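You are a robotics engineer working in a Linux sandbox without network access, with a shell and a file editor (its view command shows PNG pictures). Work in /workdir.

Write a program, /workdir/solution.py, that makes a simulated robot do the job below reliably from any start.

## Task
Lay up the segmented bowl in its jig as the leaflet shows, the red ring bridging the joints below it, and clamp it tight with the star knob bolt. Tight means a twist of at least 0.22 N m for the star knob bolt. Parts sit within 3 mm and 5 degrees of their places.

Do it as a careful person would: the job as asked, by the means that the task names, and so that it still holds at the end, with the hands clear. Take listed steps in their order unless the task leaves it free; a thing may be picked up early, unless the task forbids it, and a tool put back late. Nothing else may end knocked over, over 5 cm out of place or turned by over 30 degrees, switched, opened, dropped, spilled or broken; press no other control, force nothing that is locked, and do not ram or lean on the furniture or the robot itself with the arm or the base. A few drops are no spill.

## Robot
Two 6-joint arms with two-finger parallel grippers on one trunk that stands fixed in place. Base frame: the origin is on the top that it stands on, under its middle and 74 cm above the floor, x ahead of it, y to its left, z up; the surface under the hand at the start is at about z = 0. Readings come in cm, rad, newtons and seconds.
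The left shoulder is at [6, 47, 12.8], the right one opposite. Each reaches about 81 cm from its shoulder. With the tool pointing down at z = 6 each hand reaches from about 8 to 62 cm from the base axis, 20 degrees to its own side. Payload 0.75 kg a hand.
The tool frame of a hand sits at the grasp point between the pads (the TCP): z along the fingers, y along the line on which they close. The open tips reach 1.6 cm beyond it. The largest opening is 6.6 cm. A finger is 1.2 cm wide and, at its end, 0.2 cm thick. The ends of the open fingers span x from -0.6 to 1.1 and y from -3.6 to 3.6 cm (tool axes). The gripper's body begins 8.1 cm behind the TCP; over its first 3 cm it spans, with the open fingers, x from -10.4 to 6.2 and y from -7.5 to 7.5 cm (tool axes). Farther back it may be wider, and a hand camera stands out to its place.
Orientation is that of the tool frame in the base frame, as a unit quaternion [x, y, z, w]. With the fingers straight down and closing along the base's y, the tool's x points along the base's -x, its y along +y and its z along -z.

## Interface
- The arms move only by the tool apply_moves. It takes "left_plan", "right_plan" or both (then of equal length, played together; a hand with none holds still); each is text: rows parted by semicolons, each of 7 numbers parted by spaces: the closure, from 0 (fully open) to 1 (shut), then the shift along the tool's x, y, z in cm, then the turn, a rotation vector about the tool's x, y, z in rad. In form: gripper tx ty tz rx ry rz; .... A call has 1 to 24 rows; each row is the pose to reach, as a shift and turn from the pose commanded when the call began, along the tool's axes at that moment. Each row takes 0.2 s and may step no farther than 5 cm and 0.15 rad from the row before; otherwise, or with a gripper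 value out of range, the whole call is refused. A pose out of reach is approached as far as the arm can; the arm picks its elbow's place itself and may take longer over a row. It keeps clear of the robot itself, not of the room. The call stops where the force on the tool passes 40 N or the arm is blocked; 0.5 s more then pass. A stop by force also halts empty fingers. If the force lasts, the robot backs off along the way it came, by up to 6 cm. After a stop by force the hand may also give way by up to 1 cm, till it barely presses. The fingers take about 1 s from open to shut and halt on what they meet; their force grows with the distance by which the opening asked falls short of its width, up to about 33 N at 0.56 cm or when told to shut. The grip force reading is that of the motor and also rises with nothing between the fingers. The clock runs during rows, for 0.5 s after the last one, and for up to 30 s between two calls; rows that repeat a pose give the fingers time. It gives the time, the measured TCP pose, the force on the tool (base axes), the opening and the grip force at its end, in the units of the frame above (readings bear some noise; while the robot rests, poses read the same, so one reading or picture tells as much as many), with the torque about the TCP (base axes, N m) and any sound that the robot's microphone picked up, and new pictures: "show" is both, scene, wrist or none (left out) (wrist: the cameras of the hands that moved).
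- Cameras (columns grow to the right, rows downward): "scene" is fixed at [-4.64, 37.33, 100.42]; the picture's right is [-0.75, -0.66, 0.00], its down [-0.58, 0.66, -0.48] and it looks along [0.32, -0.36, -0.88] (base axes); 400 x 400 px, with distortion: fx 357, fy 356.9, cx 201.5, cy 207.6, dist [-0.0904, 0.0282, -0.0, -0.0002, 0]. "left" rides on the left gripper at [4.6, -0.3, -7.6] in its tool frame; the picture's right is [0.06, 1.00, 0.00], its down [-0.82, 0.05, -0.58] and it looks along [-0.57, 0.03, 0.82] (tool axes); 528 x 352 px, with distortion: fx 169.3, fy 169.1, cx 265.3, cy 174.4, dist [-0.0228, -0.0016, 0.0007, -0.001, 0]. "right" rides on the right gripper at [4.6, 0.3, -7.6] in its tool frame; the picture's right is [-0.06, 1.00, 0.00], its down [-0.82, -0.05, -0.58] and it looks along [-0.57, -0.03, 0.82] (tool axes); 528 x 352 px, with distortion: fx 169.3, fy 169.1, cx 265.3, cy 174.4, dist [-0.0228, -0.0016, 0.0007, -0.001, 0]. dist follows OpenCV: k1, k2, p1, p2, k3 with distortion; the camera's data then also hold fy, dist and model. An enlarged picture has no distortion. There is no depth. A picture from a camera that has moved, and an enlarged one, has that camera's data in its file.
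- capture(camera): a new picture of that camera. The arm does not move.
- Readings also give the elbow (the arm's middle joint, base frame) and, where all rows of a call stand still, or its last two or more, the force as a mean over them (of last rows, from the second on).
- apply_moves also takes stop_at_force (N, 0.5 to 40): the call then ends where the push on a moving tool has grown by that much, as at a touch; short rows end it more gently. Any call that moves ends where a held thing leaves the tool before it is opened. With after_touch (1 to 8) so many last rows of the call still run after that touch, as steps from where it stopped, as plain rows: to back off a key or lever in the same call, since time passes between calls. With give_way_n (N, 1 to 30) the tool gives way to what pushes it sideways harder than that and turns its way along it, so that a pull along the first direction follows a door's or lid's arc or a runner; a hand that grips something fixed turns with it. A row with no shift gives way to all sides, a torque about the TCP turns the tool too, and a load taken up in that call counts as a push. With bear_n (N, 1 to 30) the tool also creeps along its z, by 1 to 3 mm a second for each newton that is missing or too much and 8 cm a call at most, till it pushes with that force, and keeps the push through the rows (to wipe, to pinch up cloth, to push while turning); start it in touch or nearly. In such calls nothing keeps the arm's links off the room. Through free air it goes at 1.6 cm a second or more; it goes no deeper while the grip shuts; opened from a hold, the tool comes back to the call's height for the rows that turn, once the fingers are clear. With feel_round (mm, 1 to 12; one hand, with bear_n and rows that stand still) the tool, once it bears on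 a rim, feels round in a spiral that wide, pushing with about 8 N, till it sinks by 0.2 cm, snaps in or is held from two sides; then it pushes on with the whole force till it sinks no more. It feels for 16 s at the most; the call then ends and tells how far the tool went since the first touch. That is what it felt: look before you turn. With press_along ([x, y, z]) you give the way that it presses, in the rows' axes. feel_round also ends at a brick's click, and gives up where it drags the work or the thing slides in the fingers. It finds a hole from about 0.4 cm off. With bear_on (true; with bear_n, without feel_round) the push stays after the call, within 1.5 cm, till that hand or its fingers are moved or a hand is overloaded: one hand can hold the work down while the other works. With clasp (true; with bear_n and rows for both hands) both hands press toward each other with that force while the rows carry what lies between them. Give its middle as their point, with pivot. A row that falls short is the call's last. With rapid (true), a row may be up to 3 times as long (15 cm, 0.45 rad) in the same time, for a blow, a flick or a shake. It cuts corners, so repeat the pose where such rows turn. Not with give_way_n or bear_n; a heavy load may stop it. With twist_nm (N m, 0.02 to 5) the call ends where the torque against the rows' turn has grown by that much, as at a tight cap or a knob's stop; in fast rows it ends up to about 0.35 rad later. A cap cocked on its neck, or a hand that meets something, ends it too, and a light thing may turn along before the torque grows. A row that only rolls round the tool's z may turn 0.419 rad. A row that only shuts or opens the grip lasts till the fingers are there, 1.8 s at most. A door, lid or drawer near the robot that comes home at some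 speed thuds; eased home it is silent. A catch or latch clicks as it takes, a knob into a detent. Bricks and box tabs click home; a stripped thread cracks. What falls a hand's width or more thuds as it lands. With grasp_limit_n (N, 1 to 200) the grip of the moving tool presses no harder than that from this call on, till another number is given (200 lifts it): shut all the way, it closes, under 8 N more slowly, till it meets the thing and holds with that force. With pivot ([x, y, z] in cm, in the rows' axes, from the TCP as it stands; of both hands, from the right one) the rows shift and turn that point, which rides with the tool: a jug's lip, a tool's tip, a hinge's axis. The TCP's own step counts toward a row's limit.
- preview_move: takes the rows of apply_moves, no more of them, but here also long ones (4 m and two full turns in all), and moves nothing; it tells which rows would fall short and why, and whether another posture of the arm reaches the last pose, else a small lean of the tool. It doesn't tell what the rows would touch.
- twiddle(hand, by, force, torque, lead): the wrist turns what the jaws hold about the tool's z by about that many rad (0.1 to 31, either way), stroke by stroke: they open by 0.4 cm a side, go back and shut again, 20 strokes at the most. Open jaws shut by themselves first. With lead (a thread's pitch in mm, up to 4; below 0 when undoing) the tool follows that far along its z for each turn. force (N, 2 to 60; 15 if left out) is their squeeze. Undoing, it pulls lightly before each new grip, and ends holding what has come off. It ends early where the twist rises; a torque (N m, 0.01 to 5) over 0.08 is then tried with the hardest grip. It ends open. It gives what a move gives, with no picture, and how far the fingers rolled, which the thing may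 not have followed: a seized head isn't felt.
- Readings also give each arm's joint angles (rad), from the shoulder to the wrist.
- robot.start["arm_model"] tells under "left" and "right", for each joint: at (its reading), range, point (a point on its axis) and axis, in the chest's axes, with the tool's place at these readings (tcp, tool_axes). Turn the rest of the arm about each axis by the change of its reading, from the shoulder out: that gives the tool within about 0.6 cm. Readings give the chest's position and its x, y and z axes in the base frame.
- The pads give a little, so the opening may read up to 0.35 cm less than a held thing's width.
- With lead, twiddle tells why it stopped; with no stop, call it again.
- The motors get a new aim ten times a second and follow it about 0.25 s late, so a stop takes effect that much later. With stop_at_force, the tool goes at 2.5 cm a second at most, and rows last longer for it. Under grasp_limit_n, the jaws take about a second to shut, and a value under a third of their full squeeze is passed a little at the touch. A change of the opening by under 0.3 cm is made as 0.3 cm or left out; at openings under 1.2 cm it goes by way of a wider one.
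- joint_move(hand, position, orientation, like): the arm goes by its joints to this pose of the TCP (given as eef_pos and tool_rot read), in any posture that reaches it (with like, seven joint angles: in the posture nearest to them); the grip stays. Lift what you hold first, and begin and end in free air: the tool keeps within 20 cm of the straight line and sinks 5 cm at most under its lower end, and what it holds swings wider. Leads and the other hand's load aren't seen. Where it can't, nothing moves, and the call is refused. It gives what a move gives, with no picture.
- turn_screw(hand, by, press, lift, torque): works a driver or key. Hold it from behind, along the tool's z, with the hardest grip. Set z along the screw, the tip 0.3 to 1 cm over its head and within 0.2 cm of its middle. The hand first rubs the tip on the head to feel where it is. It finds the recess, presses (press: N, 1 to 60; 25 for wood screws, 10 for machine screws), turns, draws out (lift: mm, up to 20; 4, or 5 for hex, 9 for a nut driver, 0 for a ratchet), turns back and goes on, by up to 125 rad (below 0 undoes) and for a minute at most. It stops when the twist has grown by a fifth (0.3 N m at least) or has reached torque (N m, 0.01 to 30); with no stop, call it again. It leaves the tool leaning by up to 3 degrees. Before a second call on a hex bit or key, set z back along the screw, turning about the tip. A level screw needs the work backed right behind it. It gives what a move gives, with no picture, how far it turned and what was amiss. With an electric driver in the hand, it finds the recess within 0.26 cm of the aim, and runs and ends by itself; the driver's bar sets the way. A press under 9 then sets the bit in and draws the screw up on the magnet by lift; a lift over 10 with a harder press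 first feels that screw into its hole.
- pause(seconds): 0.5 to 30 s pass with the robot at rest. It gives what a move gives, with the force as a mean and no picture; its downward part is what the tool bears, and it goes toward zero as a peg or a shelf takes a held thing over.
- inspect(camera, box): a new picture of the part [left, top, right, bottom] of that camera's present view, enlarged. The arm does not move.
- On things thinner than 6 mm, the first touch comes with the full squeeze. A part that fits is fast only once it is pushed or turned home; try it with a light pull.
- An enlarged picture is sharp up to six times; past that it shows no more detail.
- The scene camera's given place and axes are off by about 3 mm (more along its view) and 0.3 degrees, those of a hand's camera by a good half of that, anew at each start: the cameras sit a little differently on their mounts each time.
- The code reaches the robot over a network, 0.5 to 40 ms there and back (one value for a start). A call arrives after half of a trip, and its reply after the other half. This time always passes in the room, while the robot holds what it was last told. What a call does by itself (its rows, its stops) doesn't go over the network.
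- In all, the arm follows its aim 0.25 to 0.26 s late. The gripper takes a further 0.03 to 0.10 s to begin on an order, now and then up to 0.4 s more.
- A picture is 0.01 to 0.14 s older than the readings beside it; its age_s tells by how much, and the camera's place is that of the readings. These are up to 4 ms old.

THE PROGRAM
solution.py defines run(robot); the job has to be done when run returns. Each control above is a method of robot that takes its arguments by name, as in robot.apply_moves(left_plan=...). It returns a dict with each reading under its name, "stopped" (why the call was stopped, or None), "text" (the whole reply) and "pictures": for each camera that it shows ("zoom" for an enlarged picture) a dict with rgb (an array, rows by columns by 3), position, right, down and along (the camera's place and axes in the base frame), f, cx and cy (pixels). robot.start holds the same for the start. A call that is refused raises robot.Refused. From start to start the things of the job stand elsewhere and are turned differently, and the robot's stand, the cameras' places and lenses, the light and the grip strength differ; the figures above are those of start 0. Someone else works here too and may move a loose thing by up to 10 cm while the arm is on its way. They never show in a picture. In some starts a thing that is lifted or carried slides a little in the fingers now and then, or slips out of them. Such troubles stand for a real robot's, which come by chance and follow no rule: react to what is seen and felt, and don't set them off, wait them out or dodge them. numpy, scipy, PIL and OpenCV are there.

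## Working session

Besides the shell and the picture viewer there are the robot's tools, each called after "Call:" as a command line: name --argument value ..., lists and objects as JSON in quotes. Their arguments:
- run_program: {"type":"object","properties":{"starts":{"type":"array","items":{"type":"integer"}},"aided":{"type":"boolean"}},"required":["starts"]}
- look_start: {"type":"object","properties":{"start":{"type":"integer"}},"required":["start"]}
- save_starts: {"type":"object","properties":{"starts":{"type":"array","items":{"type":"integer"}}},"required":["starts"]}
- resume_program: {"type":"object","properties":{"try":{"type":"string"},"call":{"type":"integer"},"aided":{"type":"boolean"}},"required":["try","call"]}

Start 0 reads:
time: 0.0
left_eef_pos: [34.3, 23.86, 21.57]
left_tool_rot: [0.001, 1.0, 0.004, -0.005]
left_wrist_force: [-0.6, -0.2, 0.1]
left_wrist_torque: [-0.05, 0.01, 0.0]
left_grip_width: 6.6
left_grip_force: 0.1
left_joint angles: [0.686, 0.031, 0.0, 1.576, 0.0, 1.55, 0.682]
left_elbow: [11.3, 42.71, 42.59]
right_eef_pos: [34.73, -6.52, 21.38]
right_tool_rot: [-0.002, 1.0, -0.007, -0.005]
right_wrist_force: [-0.4, 0.7, -1.9]
right_wrist_torque: [0.01, -0.01, 0.0]
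right_grip_width: 6.6
right_grip_force: 0.0
right_joint angles: [0.955, 0.541, 0.0, 0.831, 0.0, 1.785, 0.949]
right_elbow: [17.89, -30.21, 35.4]
chest position: [-0.0, 0.02, 12.8]
chest axes: [[1.0, 0.0004, 0.0], [-0.0004, 1.0, 0.0], [0.0, 0.0, 1.0]]
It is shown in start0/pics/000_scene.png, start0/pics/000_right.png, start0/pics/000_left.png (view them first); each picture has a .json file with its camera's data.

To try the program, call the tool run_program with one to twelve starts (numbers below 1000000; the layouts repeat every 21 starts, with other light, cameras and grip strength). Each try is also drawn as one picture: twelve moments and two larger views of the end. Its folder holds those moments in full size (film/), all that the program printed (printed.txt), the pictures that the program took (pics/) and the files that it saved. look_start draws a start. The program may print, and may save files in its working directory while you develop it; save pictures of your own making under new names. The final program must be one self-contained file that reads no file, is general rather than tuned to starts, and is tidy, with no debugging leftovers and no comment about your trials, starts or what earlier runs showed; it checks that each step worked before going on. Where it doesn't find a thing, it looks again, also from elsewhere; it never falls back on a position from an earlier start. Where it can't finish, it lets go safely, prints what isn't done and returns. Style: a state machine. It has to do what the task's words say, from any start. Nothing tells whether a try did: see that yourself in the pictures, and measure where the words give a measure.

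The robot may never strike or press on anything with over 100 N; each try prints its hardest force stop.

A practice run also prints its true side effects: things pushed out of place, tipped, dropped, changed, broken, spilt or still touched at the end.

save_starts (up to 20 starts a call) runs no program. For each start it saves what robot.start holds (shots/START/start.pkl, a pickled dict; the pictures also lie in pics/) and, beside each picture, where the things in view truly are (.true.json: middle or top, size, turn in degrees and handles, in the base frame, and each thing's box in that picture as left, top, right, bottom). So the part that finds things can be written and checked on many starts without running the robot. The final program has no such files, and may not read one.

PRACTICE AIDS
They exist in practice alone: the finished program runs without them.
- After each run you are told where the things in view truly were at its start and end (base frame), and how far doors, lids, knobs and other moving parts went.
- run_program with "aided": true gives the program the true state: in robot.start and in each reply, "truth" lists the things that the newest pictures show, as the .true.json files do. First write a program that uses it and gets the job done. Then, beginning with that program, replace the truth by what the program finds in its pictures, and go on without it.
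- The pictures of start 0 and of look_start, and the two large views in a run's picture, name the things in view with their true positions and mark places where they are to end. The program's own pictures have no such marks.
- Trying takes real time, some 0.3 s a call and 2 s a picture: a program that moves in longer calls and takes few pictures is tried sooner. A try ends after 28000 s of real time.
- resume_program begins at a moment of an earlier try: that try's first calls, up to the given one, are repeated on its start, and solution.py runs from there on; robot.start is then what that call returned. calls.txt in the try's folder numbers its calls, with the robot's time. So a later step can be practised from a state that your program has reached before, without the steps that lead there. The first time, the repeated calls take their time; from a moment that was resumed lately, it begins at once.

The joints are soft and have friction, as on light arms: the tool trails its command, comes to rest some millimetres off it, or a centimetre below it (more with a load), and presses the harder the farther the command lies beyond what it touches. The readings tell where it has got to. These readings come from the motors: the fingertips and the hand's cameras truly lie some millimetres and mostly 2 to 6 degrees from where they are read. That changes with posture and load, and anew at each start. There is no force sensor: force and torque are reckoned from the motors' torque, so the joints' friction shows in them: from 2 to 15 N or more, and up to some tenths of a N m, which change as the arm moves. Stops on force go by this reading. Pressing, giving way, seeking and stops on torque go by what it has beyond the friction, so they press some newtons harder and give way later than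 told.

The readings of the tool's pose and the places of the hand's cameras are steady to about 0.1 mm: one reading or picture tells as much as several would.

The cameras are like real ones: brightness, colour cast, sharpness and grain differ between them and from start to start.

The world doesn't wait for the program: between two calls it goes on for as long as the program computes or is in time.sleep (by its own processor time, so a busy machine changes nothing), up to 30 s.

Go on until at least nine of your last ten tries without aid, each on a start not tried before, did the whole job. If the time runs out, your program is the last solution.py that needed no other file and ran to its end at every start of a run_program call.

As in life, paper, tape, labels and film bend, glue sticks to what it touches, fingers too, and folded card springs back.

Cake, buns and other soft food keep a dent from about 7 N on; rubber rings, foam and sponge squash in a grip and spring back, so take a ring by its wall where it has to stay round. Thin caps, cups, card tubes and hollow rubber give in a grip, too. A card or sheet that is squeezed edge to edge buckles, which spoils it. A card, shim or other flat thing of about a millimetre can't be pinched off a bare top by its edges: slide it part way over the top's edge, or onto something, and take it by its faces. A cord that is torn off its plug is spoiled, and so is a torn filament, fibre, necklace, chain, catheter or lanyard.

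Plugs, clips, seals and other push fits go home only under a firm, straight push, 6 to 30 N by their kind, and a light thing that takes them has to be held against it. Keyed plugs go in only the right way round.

```bash
cd /workdir; ls -laR . | head -50; cat start0/pics/*.json; nproc; free -g; python3 -c "import cv2, scipy, numpy, PIL; print(cv2.__version__, scipy.__version__, numpy.__version__, PIL.__version__)"; python3 --version
```

```text
.:
total 16
drwxr-xr-x  4 agent agent 4096 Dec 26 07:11 .
drwxr-xr-x 22 root  root  4096 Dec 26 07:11 ..
drwxr-xr-x  2 agent agent 4096 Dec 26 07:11 pics
drwxr-xr-x  3 agent agent 4096 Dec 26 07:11 start0

./pics:
total 8
drwxr-xr-x 2 agent agent 4096 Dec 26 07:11 .
drwxr-xr-x 4 agent agent 4096 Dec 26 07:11 ..

./start0:
total 12
drwxr-xr-x 3 agent agent 4096 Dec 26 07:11 .
drwxr-xr-x 4 agent agent 4096 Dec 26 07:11 ..
drwxr-xr-x 2 agent agent 4096 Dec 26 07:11 pics

./start0/pics:
total 812
drwxr-xr-x 2 agent agent   4096 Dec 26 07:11 .
drwxr-xr-x 3 agent agent   4096 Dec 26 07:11 ..
-rw-r--r-- 1 agent agent    274 Jan  1  1970 000_left.json
-rw-r--r-- 1 agent agent 262425 Jan  1  1970 000_left.png
-rw-r--r-- 1 agent agent    275 Jan  1  1970 000_right.json
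-rw-r--r-- 1 agent agent 298960 Jan  1  1970 000_right.png
-rw-r--r-- 1 agent agent    273 Jan  1  1970 000_scene.json
-rw-r--r-- 1 agent agent 243218 Jan  1  1970 000_scene.png
{"position": [29.81, 23.41, 29.18], "right": [-0.0573, 0.9983, 0.0111], "down": [0.8233, 0.0409, 0.5661], "along": [0.5647, 0.0415, -0.8243], "f": 169.3, "cx": 265.3, "cy": 174.4, "fy": 169.1, "dist": [-0.0228, -0.0016, 0.0007, -0.001, 0], "model": "radial", "age_s": 0.025}{"position": [30.09, -6.14, 28.94], "right": [0.056, 0.9983, -0.0129], "down": [0.8231, -0.0388, 0.5666], "along": [0.5651, -0.0423, -0.8239], "f": 169.3, "cx": 265.3, "cy": 174.4, "fy": 169.1, "dist": [-0.0228, -0.0016, 0.0007, -0.001, 0], "model": "radial", "age_s": 0.031}{"position": [-4.64, 37.33, 100.42], "right": [-0.7536, -0.6573, 0.0], "down": [-0.5753, 0.6595, -0.4838], "along": [0.318, -0.3646, -0.8752], "f": 357.0, "cx": 201.5, "cy": 207.6, "fy": 356.9, "dist": [-0.0904, 0.0282, -0.0, -0.0002, 0], "model": "radial", "age_s": 0.051}2
               total        used        free      shared  buff/cache   available
Mem:               3           0           3           0           0           3
Swap:              0           0           0
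4.12.0 1.16.1 2.3.5 12.3.0
Python 3.13.15
```

View /workdir/start0/pics/000_scene.png

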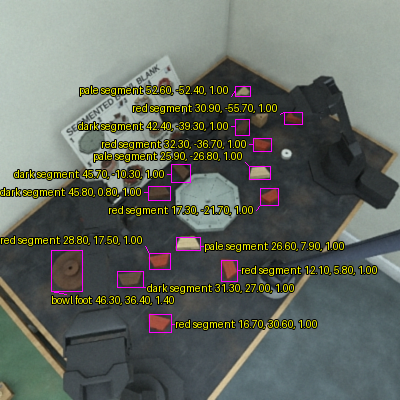

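View /workdir/start0/pics/000_right.png

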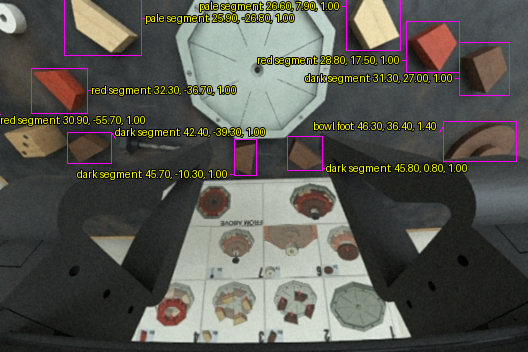

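View /workdir/start0/pics/000_left.png

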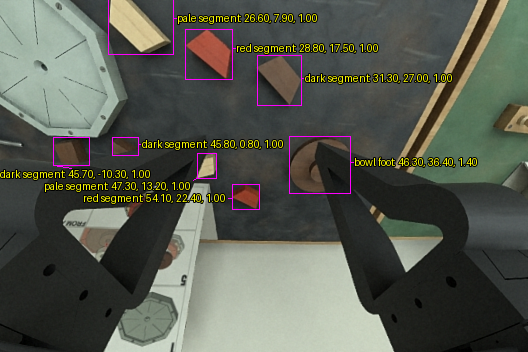

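Call:
save_starts --starts '[0,1,2,3,4,5,6,7,8,9,10,11,12,13,14,15,16,17,18,19]'

```text
shots/0: start.pkl, pics/000_scene.true.json, pics/000_right.true.json, pics/000_left.true.json
shots/1: start.pkl, pics/000_scene.true.json, pics/000_right.true.json, pics/000_left.true.json
shots/2: start.pkl, pics/000_scene.true.json, pics/000_right.true.json, pics/000_left.true.json
shots/3: start.pkl, pics/000_scene.true.json, pics/000_right.true.json, pics/000_left.true.json
shots/4: start.pkl, pics/000_scene.true.json, pics/000_right.true.json, pics/000_left.true.json
shots/5: start.pkl, pics/000_scene.true.json, pics/000_right.true.json, pics/000_left.true.json
shots/6: start.pkl, pics/000_scene.true.json, pics/000_right.true.json, pics/000_left.true.json
shots/7: start.pkl, pics/000_scene.true.json, pics/000_right.true.json, pics/000_left.true.json
shots/8: start.pkl, pics/000_scene.true.json, pics/000_right.true.json, pics/000_left.true.json
shots/9: start.pkl, pics/000_scene.true.json, pics/000_right.true.json, pics/000_left.true.json
shots/10: start.pkl, pics/000_scene.true.json, pics/000_right.true.json, pics/000_left.true.json
shots/11: start.pkl, pics/000_scene.true.json, pics/000_right.true.json, pics/000_left.true.json
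shots/12: start.pkl, pics/000_scene.true.json, pics/000_right.true.json, pics/000_left.true.json
shots/13: start.pkl, pics/000_scene.true.json, pics/000_right.true.json, pics/000_left.true.json
shots/14: start.pkl, pics/000_scene.true.json, pics/000_right.true.json, pics/000_left.true.json
shots/15: start.pkl, pics/000_scene.true.json, pics/000_right.true.json, pics/000_left.true.json
shots/16: start.pkl, pics/000_scene.true.json, pics/000_right.true.json, pics/000_left.true.json
shots/17: start.pkl, pics/000_scene.true.json, pics/000_right.true.json, pics/000_left.true.json
shots/18: start.pkl, pics/000_scene.true.json, pics/000_right.true.json, pics/000_left.true.json
shots/19: start.pkl, pics/000_scene.true.json, pics/000_right.true.json, pics/000_left.true.json
```

Call:
look_start --start 1

```text
time: 0.0
left_eef_pos: [33.5, 10.98, 24.7]
left_tool_rot: [0.003, 1.0, 0.006, -0.005]
left_wrist_force: [-0.1, -0.3, 0.7]
left_wrist_torque: [-0.03, 0.0, -0.03]
left_grip_width: 6.6
left_grip_force: 0.1
left_joint angles: [0.92, 0.365, 0.0, 1.005, 0.002, 1.787, 0.913]
left_elbow: [15.9, 34.1, 38.68]
right_eef_pos: [31.43, -16.1, 21.53]
right_tool_rot: [-0.003, 1.0, -0.005, -0.004]
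right_wrist_force: [-0.1, 0.3, 1.0]
right_wrist_torque: [-0.01, 0.02, 0.05]
right_grip_width: 6.6
right_grip_force: 0.0
right_joint angles: [0.883, 0.147, 0.0, 1.428, 0.0, 1.581, 0.878]
right_elbow: [12.59, -39.0, 41.6]
chest position: [-0.01, 0.01, 12.8]
chest axes: [[1.0, 0.0004, 0.0], [-0.0004, 1.0, 0.0], [0.0, 0.0, 1.0]]
pictures: runs/002_start1/pics/000_scene.png, runs/002_start1/pics/000_right.png, runs/002_start1/pics/000_left.png
```

```bash
cd /workdir; ls -R shots/0 runs; cat shots/0/pics/000_scene.true.json; echo; cat shots/0/pics/000_right.true.json; python3 -c "
import pickle
s=pickle.load(open('shots/0/start.pkl','rb'))
for k,v in s.items():
    if k=='pictures':
        for c,p in v.items(): print(c,{a:(b if a!='rgb' else b.shape) for a,b in p.items()})
    else: print(k,repr(v))
"
```

```text
runs:
002_start1

runs/002_start1:
pics

runs/002_start1/pics:
000_left.json
000_left.png
000_right.json
000_right.png
000_scene.json
000_scene.png

shots/0:
pics
start.pkl

shots/0/pics:
000_left.json
000_left.png
000_left.true.json
000_right.json
000_right.png
000_right.true.json
000_scene.json
000_scene.png
000_scene.true.json
{"time_s": 0.0, "things": [{"name": "dark segment", "centre": [31.3, 27.0, 1.0], "size": [3.4, 7.1, 2.0], "yaw": -41.0, "tilt": 0, "foot_top_z": [0.0, 2.0], "box": [117, 271, 143, 287]}, {"name": "pale segment", "centre": [25.9, -26.8, 1.0], "size": [3.4, 7.1, 2.0], "yaw": 139.0, "tilt": 0, "foot_top_z": [0.0, 2.0], "box": [249, 166, 270, 179]}, {"name": "dark segment", "centre": [45.7, -10.3, 1.0], "size": [3.4, 7.1, 2.0], "yaw": 79.0, "tilt": 0, "foot_top_z": [0.0, 2.0], "box": [171, 164, 190, 182]}, {"name": "pale segment", "centre": [47.3, 13.2, 1.0], "size": [3.4, 7.1, 2.0], "yaw": -161.0, "tilt": 0, "foot_top_z": [0.0, 2.0]}, {"name":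 "dark segment", "centre": [45.8, 0.8, 1.0], "size": [3.4, 7.1, 2.0], "yaw": 140.0, "tilt": 0, "foot_top_z": [0.0, 2.0], "box": [148, 186, 170, 200]}, {"name": "pale segment", "centre": [26.6, 7.9, 1.0], "size": [3.4, 7.1, 2.0], "yaw": 134.0, "tilt": 0, "foot_top_z": [0.0, 2.0], "box": [176, 237, 200, 250]}, {"name": "dark segment", "centre": [42.4, -39.3, 1.0], "size": [3.4, 7.1, 2.0], "yaw": 21.0, "tilt": 0, "foot_top_z": [0.0, 2.0], "box": [235, 119, 249, 135]}, {"name": "pale segment", "centre": [52.6, -52.4, 1.0], "size": [3.4, 7.1, 2.0], "yaw": 4.0, "tilt": 0, "foot_top_z": [0.0, 2.0], "box": [235, 86, 250, 96]}, {"name": "red segment", "centre": [32.3, -36.7, 1.0], "size": [3.2, 6.2, 2.0], "yaw": -69.0, "tilt": 0, "foot_top_z": [0.0, 2.0], "box": [253, 138, 271, 151]}, {"name": "red segment", "centre": [16.7, 30.6, 1.0], "size": [3.2, 6.2, 2.0], "yaw": -63.0, "tilt": 0, "foot_top_z": [0.0, 2.0], "box": [149, 314, 171, 332]}, {"name": "red segment", "centre": [12.1, 5.8, 1.0], "size": [3.2, 6.2, 2.0], "yaw": 58.0, "tilt": 0, "foot_top_z": [0.0, 2.0], "box": [221, 260, 237, 281]}, {"name": "red segment", "centre": [54.1, 22.4, 1.0], "size": [3.2, 6.2, 2.0], "yaw": -31.0, "tilt": 0, "foot_top_z": [0.0, 2.0]}, {"name": "red segment", "centre": [17.3, -21.7, 1.0], "size": [3.2, 6.2, 2.0], "yaw": -19.0, "tilt": 0, "foot_top_z": [0.0, 2.0], "box": [260, 188, 278, 205]}, {"name": "red segment", "centre": [30.9, -55.7, 1.0], "size": [3.2, 6.2, 2.0], "yaw": 118.0, "tilt": 0, "foot_top_z": [0.0, 2.0], "box": [284, 112, 302, 124]}, {"name": "red segment", "centre": [28.8, 17.5, 1.0], "size": [3.2, 6.2, 2.0], "yaw": -36.0, "tilt": 0, "foot_top_z": [0.0, 2.0], "box": [149, 253, 170, 269]}, {"name": "bowl foot", "centre": [46.3, 36.4, 1.4], "size": [12.0, 12.0, 2.8], "yaw": -90.0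, "tilt": 0, "foot_top_z": [0.0, 2.8], "box": [51, 250, 82, 291]}]}
{"time_s": 0.0, "things": [{"name": "dark segment", "centre": [31.3, 27.0, 1.0], "size": [3.4, 7.1, 2.0], "yaw": -41.0, "tilt": 0, "foot_top_z": [0.0, 2.0], "box": [459, 42, 509, 95]}, {"name": "pale segment", "centre": [25.9, -26.8, 1.0], "size": [3.4, 7.1, 2.0], "yaw": 139.0, "tilt": 0, "foot_top_z": [0.0, 2.0], "box": [64, -14, 141, 55]}, {"name": "dark segment", "centre": [45.7, -10.3, 1.0], "size": [3.4, 7.1, 2.0], "yaw": 79.0, "tilt": 0, "foot_top_z": [0.0, 2.0], "box": [234, 139, 256, 175]}, {"name": "pale segment", "centre": [47.3, 13.2, 1.0], "size": [3.4, 7.1, 2.0], "yaw": -161.0, "tilt": 0, "foot_top_z": [0.0, 2.0]}, {"name": "dark segment", "centre": [45.8, 0.8, 1.0], "size": [3.4, 7.1, 2.0], "yaw": 140.0, "tilt": 0, "foot_top_z": [0.0, 2.0], "box": [287, 136, 322, 170]}, {"name": "pale segment", "centre": [26.6, 7.9, 1.0], "size": [3.4, 7.1, 2.0], "yaw": 134.0, "tilt": 0, "foot_top_z": [0.0, 2.0], "box": [346, -19, 400, 50]}, {"name": "dark segment", "centre": [42.4, -39.3, 1.0], "size": [3.4, 7.1, 2.0], "yaw": 21.0, "tilt": 0, "foot_top_z": [0.0, 2.0], "box": [67, 132, 111, 163]}, {"name": "pale segment", "centre": [52.6, -52.4, 1.0], "size": [3.4, 7.1, 2.0], "yaw": 4.0, "tilt": 0, "foot_top_z": [0.0, 2.0]}, {"name": "red segment", "centre": [32.3, -36.7, 1.0], "size": [3.2, 6.2, 2.0], "yaw": -69.0, "tilt": 0, "foot_top_z": [0.0, 2.0], "box": [31, 68, 87, 113]}, {"name": "red segment", "centre": [16.7, 30.6, 1.0], "size": [3.2, 6.2, 2.0], "yaw": -63.0, "tilt": 0, "foot_top_z": [0.0, 2.0]}, {"name": "red segment", "centre": [12.1, 5.8, 1.0], "size": [3.2, 6.2, 2.0], "yaw": 58.0, "tilt": 0, "foot_top_z": [0.0, 2.0]}, {"name": "red segment", "centre": [54.1, 22.4, 1.0], "size": [3.2, 6.2, 2.0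], "yaw": -31.0, "tilt": 0, "foot_top_z": [0.0, 2.0]}, {"name": "red segment", "centre": [17.3, -21.7, 1.0], "size": [3.2, 6.2, 2.0], "yaw": -19.0, "tilt": 0, "foot_top_z": [0.0, 2.0]}, {"name": "red segment", "centre": [30.9, -55.7, 1.0], "size": [3.2, 6.2, 2.0], "yaw": 118.0, "tilt": 0, "foot_top_z": [0.0, 2.0], "box": [-17, 93, -10, 99]}, {"name": "red segment", "centre": [28.8, 17.5, 1.0], "size": [3.2, 6.2, 2.0], "yaw": -36.0, "tilt": 0, "foot_top_z": [0.0, 2.0], "box": [406, 21, 459, 72]}, {"name": "bowl foot", "centre": [46.3, 36.4, 1.4], "size": [12.0, 12.0, 2.8], "yaw": -90.0, "tilt": 0, "foot_top_z": [0.0, 2.8], "box": [443, 121, 516, 161]}]}stopped None
text 'time: 0.0\nleft_eef_pos: [34.3, 23.86, 21.57]\nleft_tool_rot: [0.001, 1.0, 0.004, -0.005]\nleft_wrist_force: [-0.6, -0.2, 0.1]\nleft_wrist_torque: [-0.05, 0.01, 0.0]\nleft_grip_width: 6.6\nleft_grip_force: 0.1\nleft_joint angles: [0.686, 0.031, 0.0, 1.576, 0.0, 1.55, 0.682]\nleft_elbow: [11.3, 42.71, 42.59]\nright_eef_pos: [34.73, -6.52, 21.38]\nright_tool_rot: [-0.002, 1.0, -0.007, -0.005]\nright_wrist_force: [-0.4, 0.7, -1.9]\nright_wrist_torque: [0.01, -0.01, 0.0]\nright_grip_width: 6.6\nright_grip_force: 0.0\nright_joint angles: [0.955, 0.541, 0.0, 0.831, 0.0, 1.785, 0.949]\nright_elbow: [17.89, -30.21, 35.4]\nchest position: [-0.0, 0.02, 12.8]\nchest axes: [[1.0, 0.0004, 0.0], [-0.0004, 1.0, 0.0], [0.0, 0.0, 1.0]]'
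time 0.0
left_eef_pos [34.3, 23.86, 21.57]
left_tool_rot [0.001, 1.0, 0.004, -0.005]
left_wrist_force [-0.6, -0.2, 0.1]
left_wrist_torque [-0.05, 0.01, 0.0]
left_grip_width 6.6
left_grip_force 0.1
left_joint angles [0.686, 0.031, 0.0, 1.576, 0.0, 1.55, 0.682]
left_elbow [11.3, 42.71, 42.59]
right_eef_pos [34.73, -6.52, 21.38]
right_tool_rot [-0.002, 1.0, -0.007, -0.005]
right_wrist_force [-0.4, 0.7, -1.9]
right_wrist_torque [0.01, -0.01, 0.0]
right_grip_width 6.6
right_grip_force 0.0
right_joint angles [0.955, 0.541, 0.0, 0.831, 0.0, 1.785, 0.949]
right_elbow [17.89, -30.21, 35.4]
chest position [-0.0, 0.02, 12.8]
chest axes [[1.0, 0.0004, 0.0], [-0.0004, 1.0, 0.0], [0.0, 0.0, 1.0]]
scene {'position': array([ -4.64,  37.33, 100.42]), 'right': array([-0.7536, -0.6573,  0.    ]), 'down': array([-0.5753,  0.6595, -0.4838]), 'along': array([ 0.318 , -0.3646, -0.8752]), 'f': 357.0, 'cx': 201.5, 'cy': 207.6, 'fy': 356.9, 'dist': array([-0.0904,  0.0282, -0.    , -0.0002,  0.    ]), 'model': 'radial', 'age_s': 0.051, 'rgb': (400, 400, 3)}
right {'position': array([30.09, -6.14, 28.94]), 'right': array([ 0.056 ,  0.9983, -0.0129]), 'down': array([ 0.8231, -0.0388,  0.5666]), 'along': array([ 0.5651, -0.0423, -0.8239]), 'f': 169.3, 'cx': 265.3, 'cy': 174.4, 'fy': 169.1, 'dist': array([-0.0228, -0.0016,  0.0007, -0.001 ,  0.    ]), 'model': 'radial', 'age_s': 0.031, 'rgb': (352, 528, 3)}
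left {'position': array([29.81, 23.41, 29.18]), 'right': array([-0.0573,  0.9983,  0.0111]), 'down': array([0.8233, 0.0409, 0.5661]), 'along': array([ 0.5647,  0.0415, -0.8243]), 'f': 169.3, 'cx': 265.3, 'cy': 174.4, 'fy': 169.1, 'dist': array([-0.0228, -0.0016,  0.0007, -0.001 ,  0.    ]), 'model': 'radial', 'age_s': 0.025, 'rgb': (352, 528, 3)}
arm_model {'left': {'at': [0.68609, 0.03054, 0.0, 1.57551, -0.00017, 1.54968, 0.6826], 'range': [[-3.05433, 3.05433], [-1.81514, 1.22173], [0.0, 0.0], [0.03491, 3.10669], [-3.05433, 3.05433], [-1.8326, 2.19911], [-3.05433, 3.05433]], 'point': [[6.0, 47.0, -4.8], [6.0, 47.0, 0.0], [6.0, 47.0, 0.0], [11.31, 42.65, 29.81], [26.78, 29.99, 29.1], [34.51, 23.66, 28.75], [34.4, 23.75, 18.28]], 'axis': [[0.0, 0.0, -1.0], [0.6335, 0.7737, 0.0], [0.0, 0.0, 0.0], [0.6335, 0.7737, 0.0], [-0.7733, 0.6331, 0.0352], [0.6335, 0.7737, 0.0001], [0.0109, -0.0091, 0.9999]], 'slides': [False, False, False, False, False, False, False], 'tcp': [34.3, 23.84, 8.78], 'tool_axes': [[-0.9999, 0.0027, 0.0101], [0.0028, 1.0, 0.009], [-0.0101, 0.0091, -0.9999]]}, 'right': {'at': [0.95382, 0.54123, 0.0, 0.83147, 0.0007, 1.78582, 0.94981], 'range': [[-3.05433, 3.05433], [-1.81514, 1.22173], [0.0, 0.0], [0.03491, 3.10669], [-3.05433, 3.05433], [-1.8326, 2.19911], [-3.05433, 3.05433]], 'point': [[6.0, -47.0, -4.8], [6.0, -47.0, 0.0], [6.0, -47.0, 0.0], [17.89, -30.23, 22.65], [29.24, -14.24, 26.58], [34.91, -6.24, 28.55], [34.8, -6.38, 18.08]], 'axis': [[0.0, 0.0, 1.0], [-0.8157, 0.5785, 0.0], [0.0, 0.0, 0.0], [-0.8157, 0.5785, 0.0], [0.5672, 0.7997, 0.1968], [-0.8157, 0.5784, 0.0007], [-0.0104, -0.0135, -0.9999]], 'slides': [False, False, False, False, False, False, False], 'tcp': [34.71, -6.51, 8.58], 'tool_axes': [[-0.9999, -0.0034, 0.0096], [-0.0035, 0.9999,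 -0.0134], [-0.0096, -0.0134, -0.9999]]}}
```

View /workdir/runs/002_start1/pics/000_scene.png

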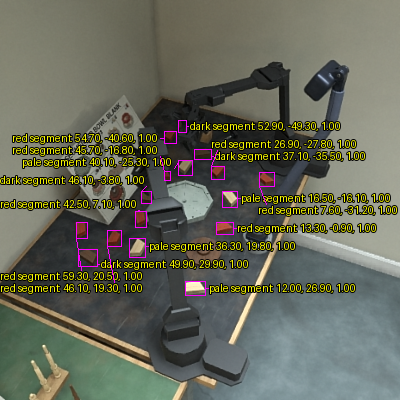

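```bash
cd /workdir; mkdir -p v; python3 -c "
import pickle, cv2, numpy as np
ims=[]
for i in range(20):
    s=pickle.load(open(f'shots/{i}/start.pkl','rb'))
    p=s['pictures']['scene']
    print(i,p['position'],p['along'],p['f'],p['rgb'].shape, s['left_eef_pos'], s['right_eef_pos'], s['pictures']['left']['f'], s['pictures']['left']['rgb'].shape, s['arm_model']['left']['point'][1], s['chest position'], list(s['pictures']))
    ims.append(cv2.resize(p['rgb'],(400,400)))
g=np.vstack([np.hstack(ims[r*5:r*5+5]) for r in range(4)])
cv2.imwrite('v/scenes.png',g[:,:,::-1])
s=pickle.load(open(f'shots/0/start.pkl','rb'))
cv2.imwrite('v/s0.png',cv2.resize(s['pictures']['scene']['rgb'],None,fx=3,fy=3,interpolation=cv2.INTER_CUBIC)[:,:,::-1])
cv2.imwrite('v/r0.png',cv2.resize(s['pictures']['right']['rgb'],None,fx=3,fy=3,interpolation=cv2.INTER_CUBIC)[::-1,::-1,::-1])
"
```

```text
0 [ -4.64  37.33 100.42] [ 0.318  -0.3646 -0.8752] 357.0 (400, 400, 3) [34.3, 23.86, 21.57] [34.73, -6.52, 21.38] 169.3 (352, 528, 3) [6.0, 47.0, 0.0] [-0.0, 0.02, 12.8] ['scene', 'right', 'left']
1 [-28.86 110.74 135.41] [ 0.2844 -0.6333 -0.7198] 500.0 (400, 400, 3) [33.5, 10.98, 24.7] [31.43, -16.1, 21.53] 169.3 (352, 528, 3) [6.0, 47.0, 0.0] [-0.01, 0.01, 12.8] ['scene', 'right', 'left']
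2 [ -4.5    6.72 114.76] [ 0.1514 -0.1014 -0.9833] 338.2 (400, 400, 3) [32.34, 14.06, 21.55] [33.2, -12.01, 21.46] 169.3 (352, 528, 3) [6.0, 47.0, 0.0] [0.0, -0.0, 12.8] ['scene', 'right', 'left']
3 [-60.39 121.34 105.92] [ 0.4522 -0.726  -0.5181] 500.0 (400, 400, 3) [33.63, 10.49, 21.45] [29.28, -19.65, 26.37] 169.3 (352, 528, 3) [6.0, 47.0, 0.0] [-0.01, -0.0, 12.81] ['scene', 'right', 'left']
4 [-30.11  85.47 104.66] [ 0.4432 -0.6036 -0.6627] 500.0 (400, 400, 3) [41.84, 34.2, 23.73] [28.69, -3.43, 25.85] 169.3 (352, 528, 3) [6.0, 47.0, 0.0] [-0.01, -0.01, 12.81] ['scene', 'right', 'left']
5 [-13.88  79.78 116.91] [ 0.2941 -0.564  -0.7716] 486.8 (400, 400, 3) [36.47, 20.24, 21.48] [27.47, -8.97, 26.09] 169.3 (352, 528, 3) [6.0, 47.0, 0.0] [0.01, -0.01, 12.83] ['scene', 'right', 'left']
6 [-93.84 145.84 132.08] [ 0.5582 -0.6413 -0.5264] 500.0 (400, 400, 3) [34.27, 8.18, 23.48] [37.34, -18.52, 21.5] 169.3 (352, 528, 3) [6.0, 47.0, 0.0] [-0.01, -0.02, 12.8] ['scene', 'right', 'left']
7 [-22.08  12.37 151.66] [ 0.2467 -0.0286 -0.9687] 445.2 (400, 400, 3) [28.32, 21.12, 28.36] [28.83, -1.67, 21.35] 169.3 (352, 528, 3) [6.0, 47.0, 0.0] [-0.01, -0.0, 12.81] ['scene', 'right', 'left']
8 [  3.8  -30.08 117.  ] [ 0.2527  0.1978 -0.9471] 346.6 (400, 400, 3) [39.72, 38.27, 28.25] [34.52, -7.25, 21.39] 169.3 (352, 528, 3) [6.0, 47.0, 0.0] [-0.01, -0.01, 12.8] ['scene', 'right', 'left']
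9 [ -4.7  -42.19 103.23] [ 0.3407  0.3975 -0.852 ] 350.0 (400, 400, 3) [29.58, 19.38, 26.49] [28.5, -4.67, 26.6] 169.3 (352, 528, 3) [6.0, 47.0, 0.0] [0.01, 0.01, 12.79] ['scene', 'right', 'left']
10 [-10.16 115.97  94.08] [ 0.2823 -0.7437 -0.606 ] 500.0 (400, 400, 3) [27.25, 22.58, 31.66] [28.86, -0.95, 21.3] 169.3 (352, 528, 3) [6.0, 47.0, 0.0] [-0.01, -0.01, 12.8] ['scene', 'right', 'left']
11 [ 1.14 80.82 88.12] [ 0.2376 -0.6014 -0.7628] 351.2 (400, 400, 3) [27.77, 22.0, 31.17] [28.87, -0.78, 21.33] 169.3 (352, 528, 3) [6.0, 47.0, 0.0] [0.01, -0.02, 12.8] ['scene', 'right', 'left']
12 [-40.26  61.83  75.  ] [ 0.5304 -0.6098 -0.589 ] 389.7 (400, 400, 3) [35.24, 36.01, 23.85] [34.85, -5.44, 21.35] 169.3 (352, 528, 3) [6.0, 47.0, 0.0] [0.0, -0.01, 12.79] ['scene', 'right', 'left']
13 [-25.96  51.09  92.58] [ 0.4467 -0.4974 -0.7437] 306.4 (400, 400, 3) [31.86, 33.9, 26.17] [28.86, 0.28, 21.29] 169.3 (352, 528, 3) [6.0, 47.0, 0.0] [0.01, 0.01, 12.8] ['scene', 'right', 'left']
14 [  5.58 -12.62 116.21] [ 0.1556  0.0133 -0.9877] 364.0 (400, 400, 3) [30.4, 18.01, 26.14] [33.95, -9.5, 21.43] 169.3 (352, 528, 3) [6.0, 47.0, 0.0] [0.01, -0.0, 12.8] ['scene', 'right', 'left']
15 [-27.16  56.71  76.74] [ 0.4646 -0.5729 -0.6752] 382.4 (400, 400, 3) [31.8, 32.74, 27.85] [28.87, 0.3, 21.36] 169.3 (352, 528, 3) [6.0, 47.0, 0.0] [0.01, 0.01, 12.81] ['scene', 'right', 'left']
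16 [-30.53  48.46  93.  ] [ 0.4627 -0.4416 -0.7687] 465.8 (400, 400, 3) [35.52, 21.88, 21.52] [34.7, -6.21, 21.34] 169.3 (352, 528, 3) [6.0, 47.0, 0.0] [-0.02, -0.0, 12.81] ['scene', 'right', 'left']
17 [-12.14 -37.05  99.25] [ 0.4089  0.3336 -0.8494] 366.8 (400, 400, 3) [32.9, 46.92, 30.95] [39.53, -46.94, 20.33] 169.3 (352, 528, 3) [6.0, 47.0, 0.0] [0.0, -0.01, 12.8] ['scene', 'right', 'left']
18 [ 4.44 66.36 95.85] [ 0.2376 -0.5202 -0.8204] 346.8 (400, 400, 3) [37.69, 37.13, 24.79] [35.04, -4.5, 21.35] 169.3 (352, 528, 3) [6.0, 47.0, 0.0] [0.02, 0.01, 12.8] ['scene', 'right', 'left']
19 [-11.97   0.22 157.65] [ 0.237  -0.0137 -0.9714] 437.7 (400, 400, 3) [31.88, 15.21, 27.86] [32.69, -13.18, 21.44] 169.3 (352, 528, 3) [6.0, 47.0, 0.0] [-0.01, -0.0, 12.8] ['scene', 'right', 'left']
```

View /workdir/v/scenes.png

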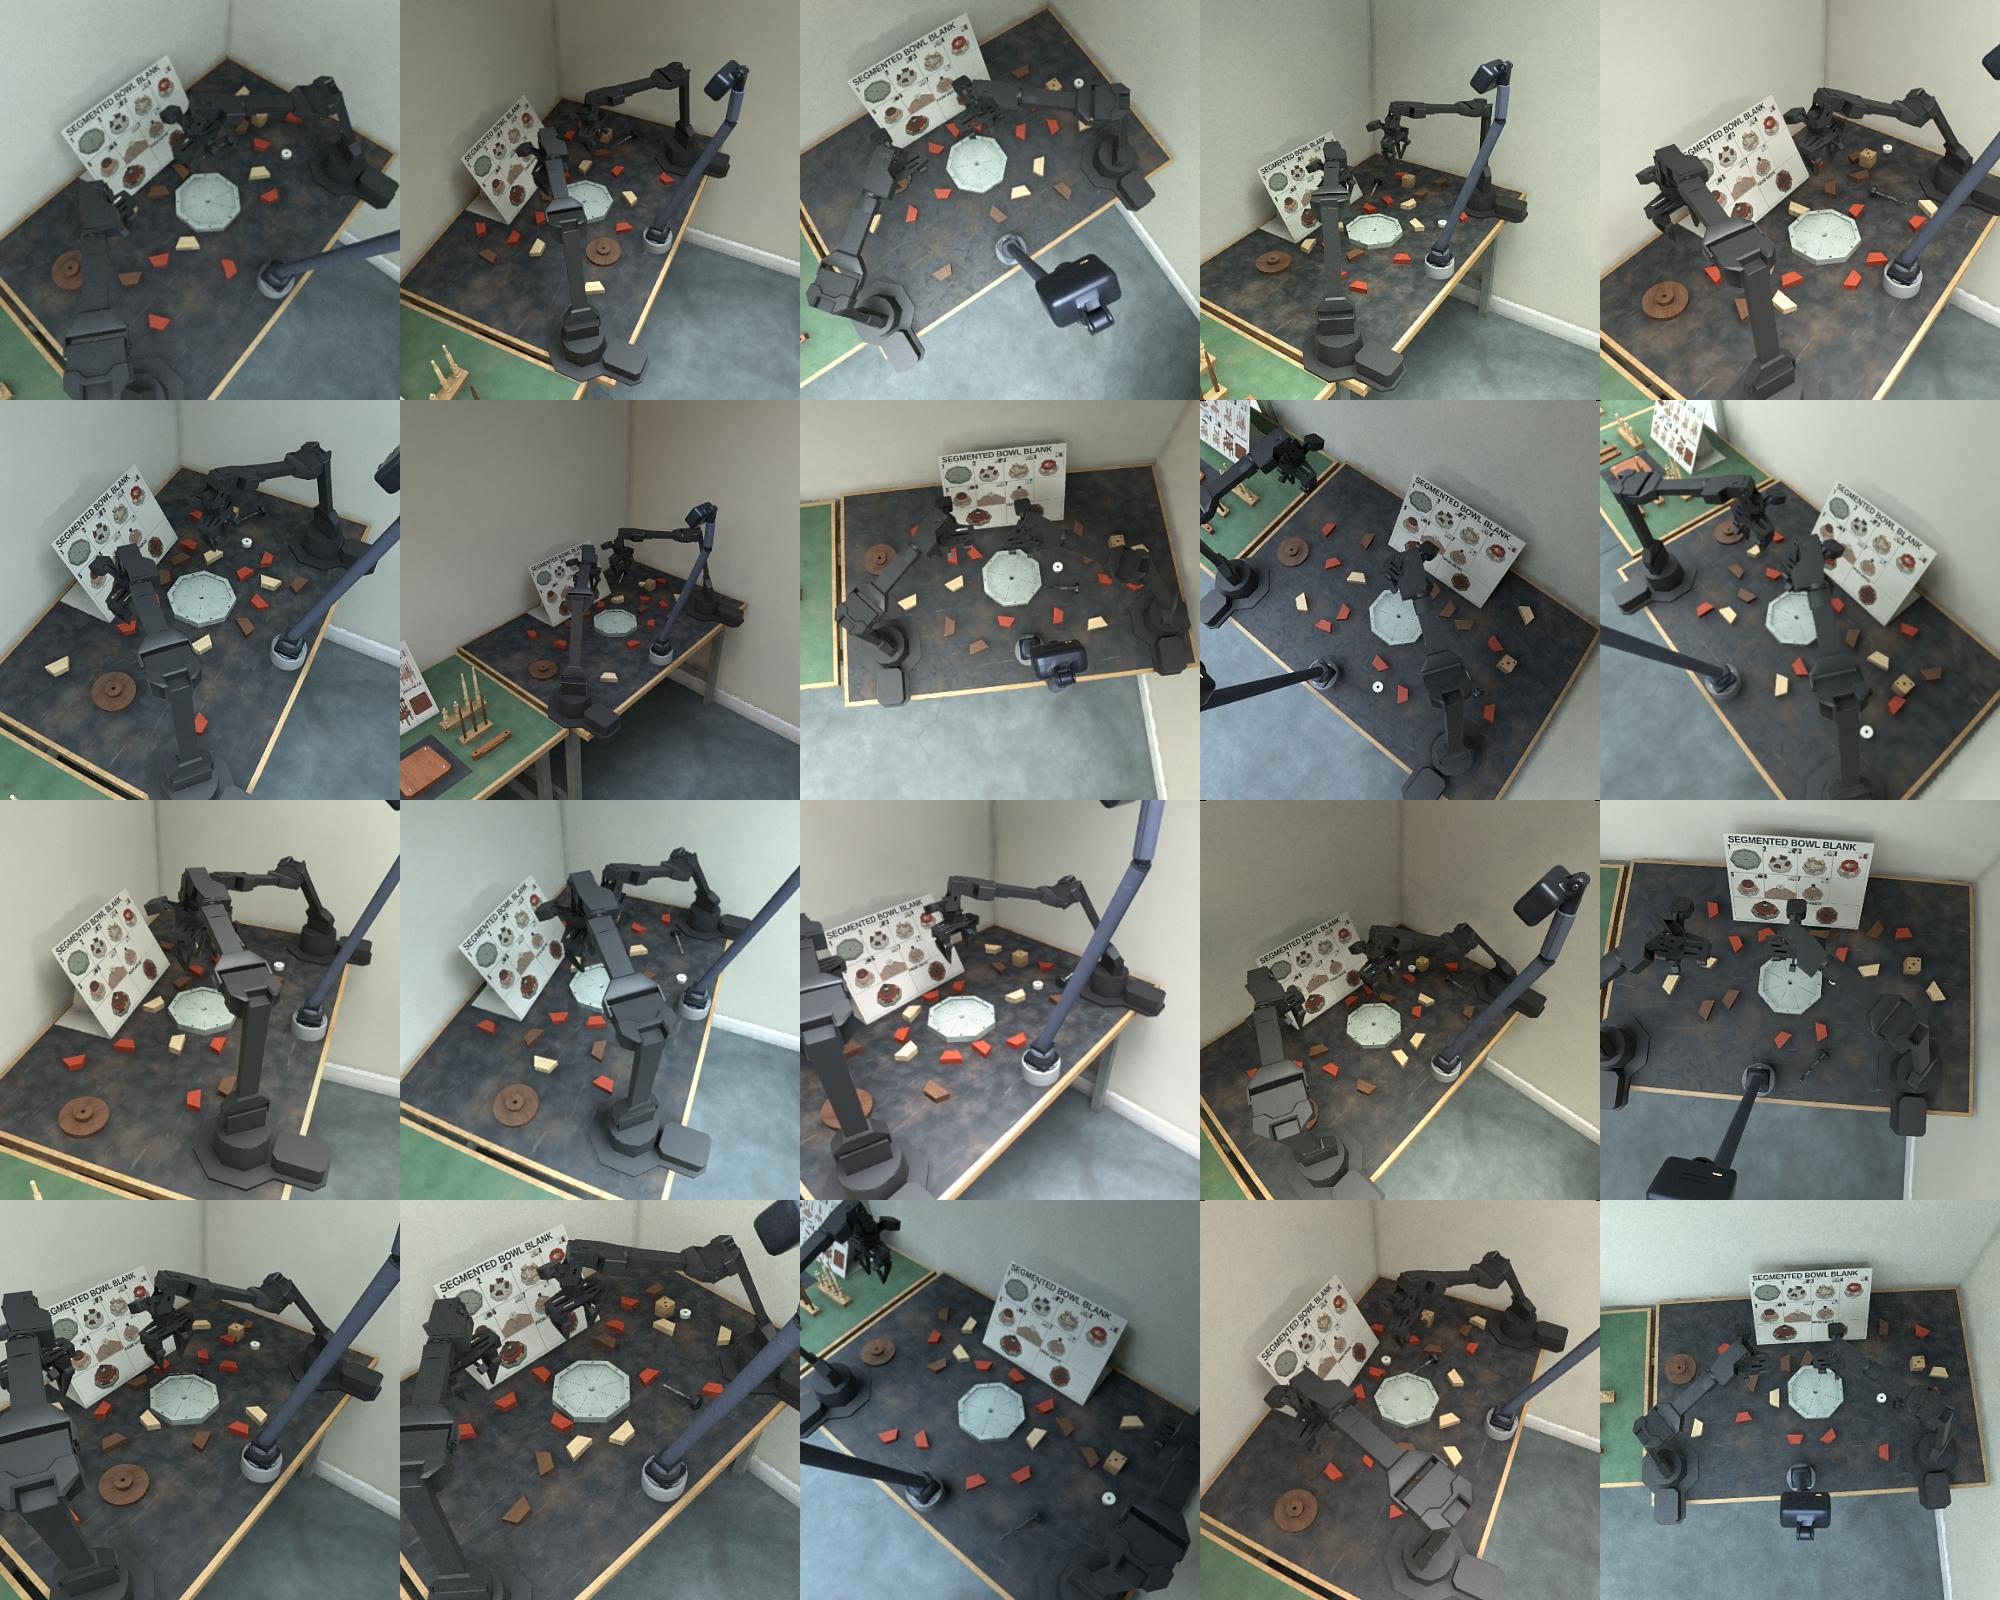

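View /workdir/v/s0.png

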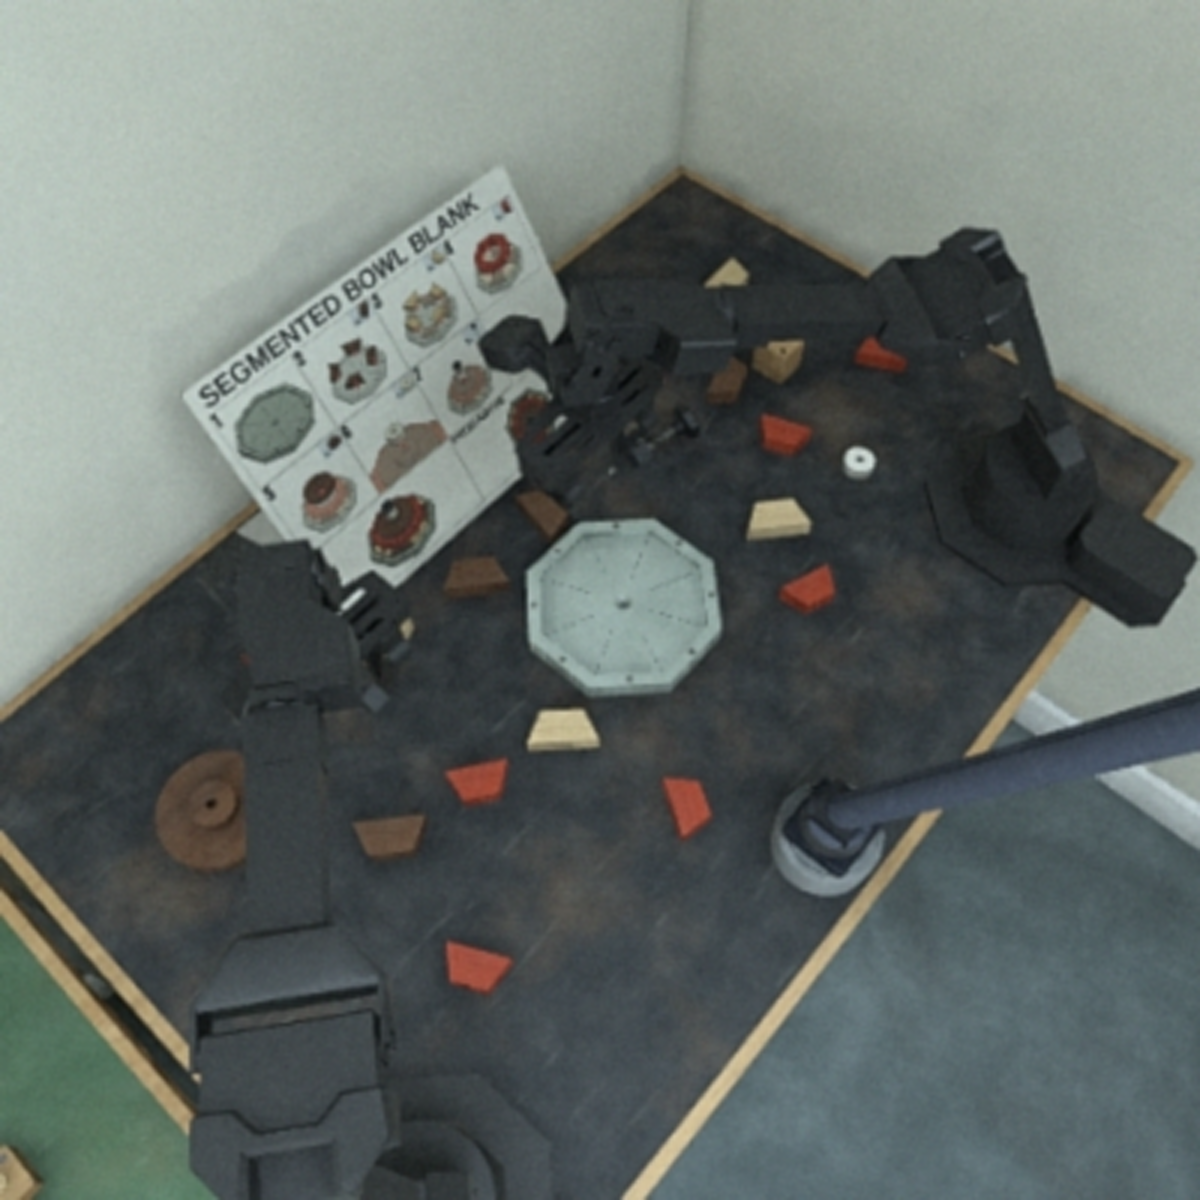

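View /workdir/v/r0.png

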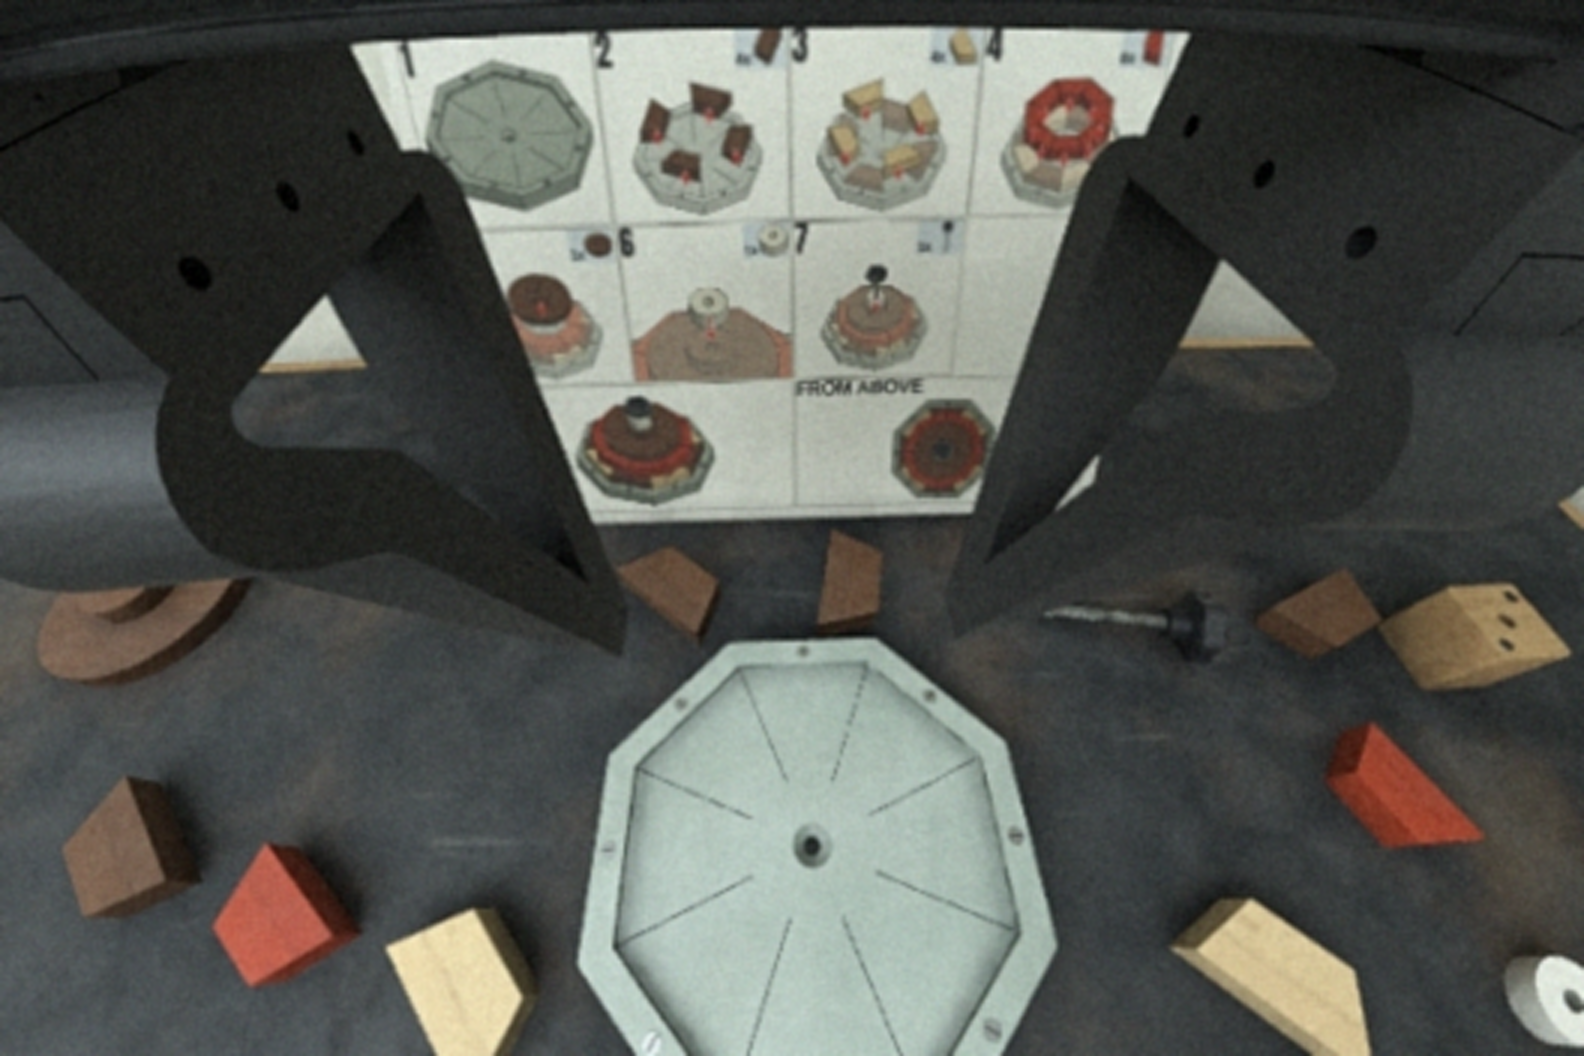

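```bash
cd /workdir; cat > solution.py <<'E'
import numpy as np, cv2, pickle
def run(robot):
    print(robot.start.get('truth'))
    print([m for m in dir(robot) if not m.startswith('_')])
    boxes=[('right',[130,255,270,350]),('right',[260,255,400,350]),('right',[170,175,350,280]),('right',[100,120,200,170]),('right',[0,110,80,170]),('right',[0,0,60,45]),('right',[170,0,350,145]),('left',[270,120,370,200])]
    for i,(c,b) in enumerate(boxes):
        r=robot.inspect(camera=c,box=b)
        p=r['pictures']['zoom']
        print({k:(v if k!='rgb' else v.shape) for k,v in p.items()}, r['time'] if 'time' in r else None, list(r))
        cv2.imwrite(f'z{i}.png',p['rgb'][::-1,::-1,::-1])
    print(r['text'])
E
```

```text
(no output)
```

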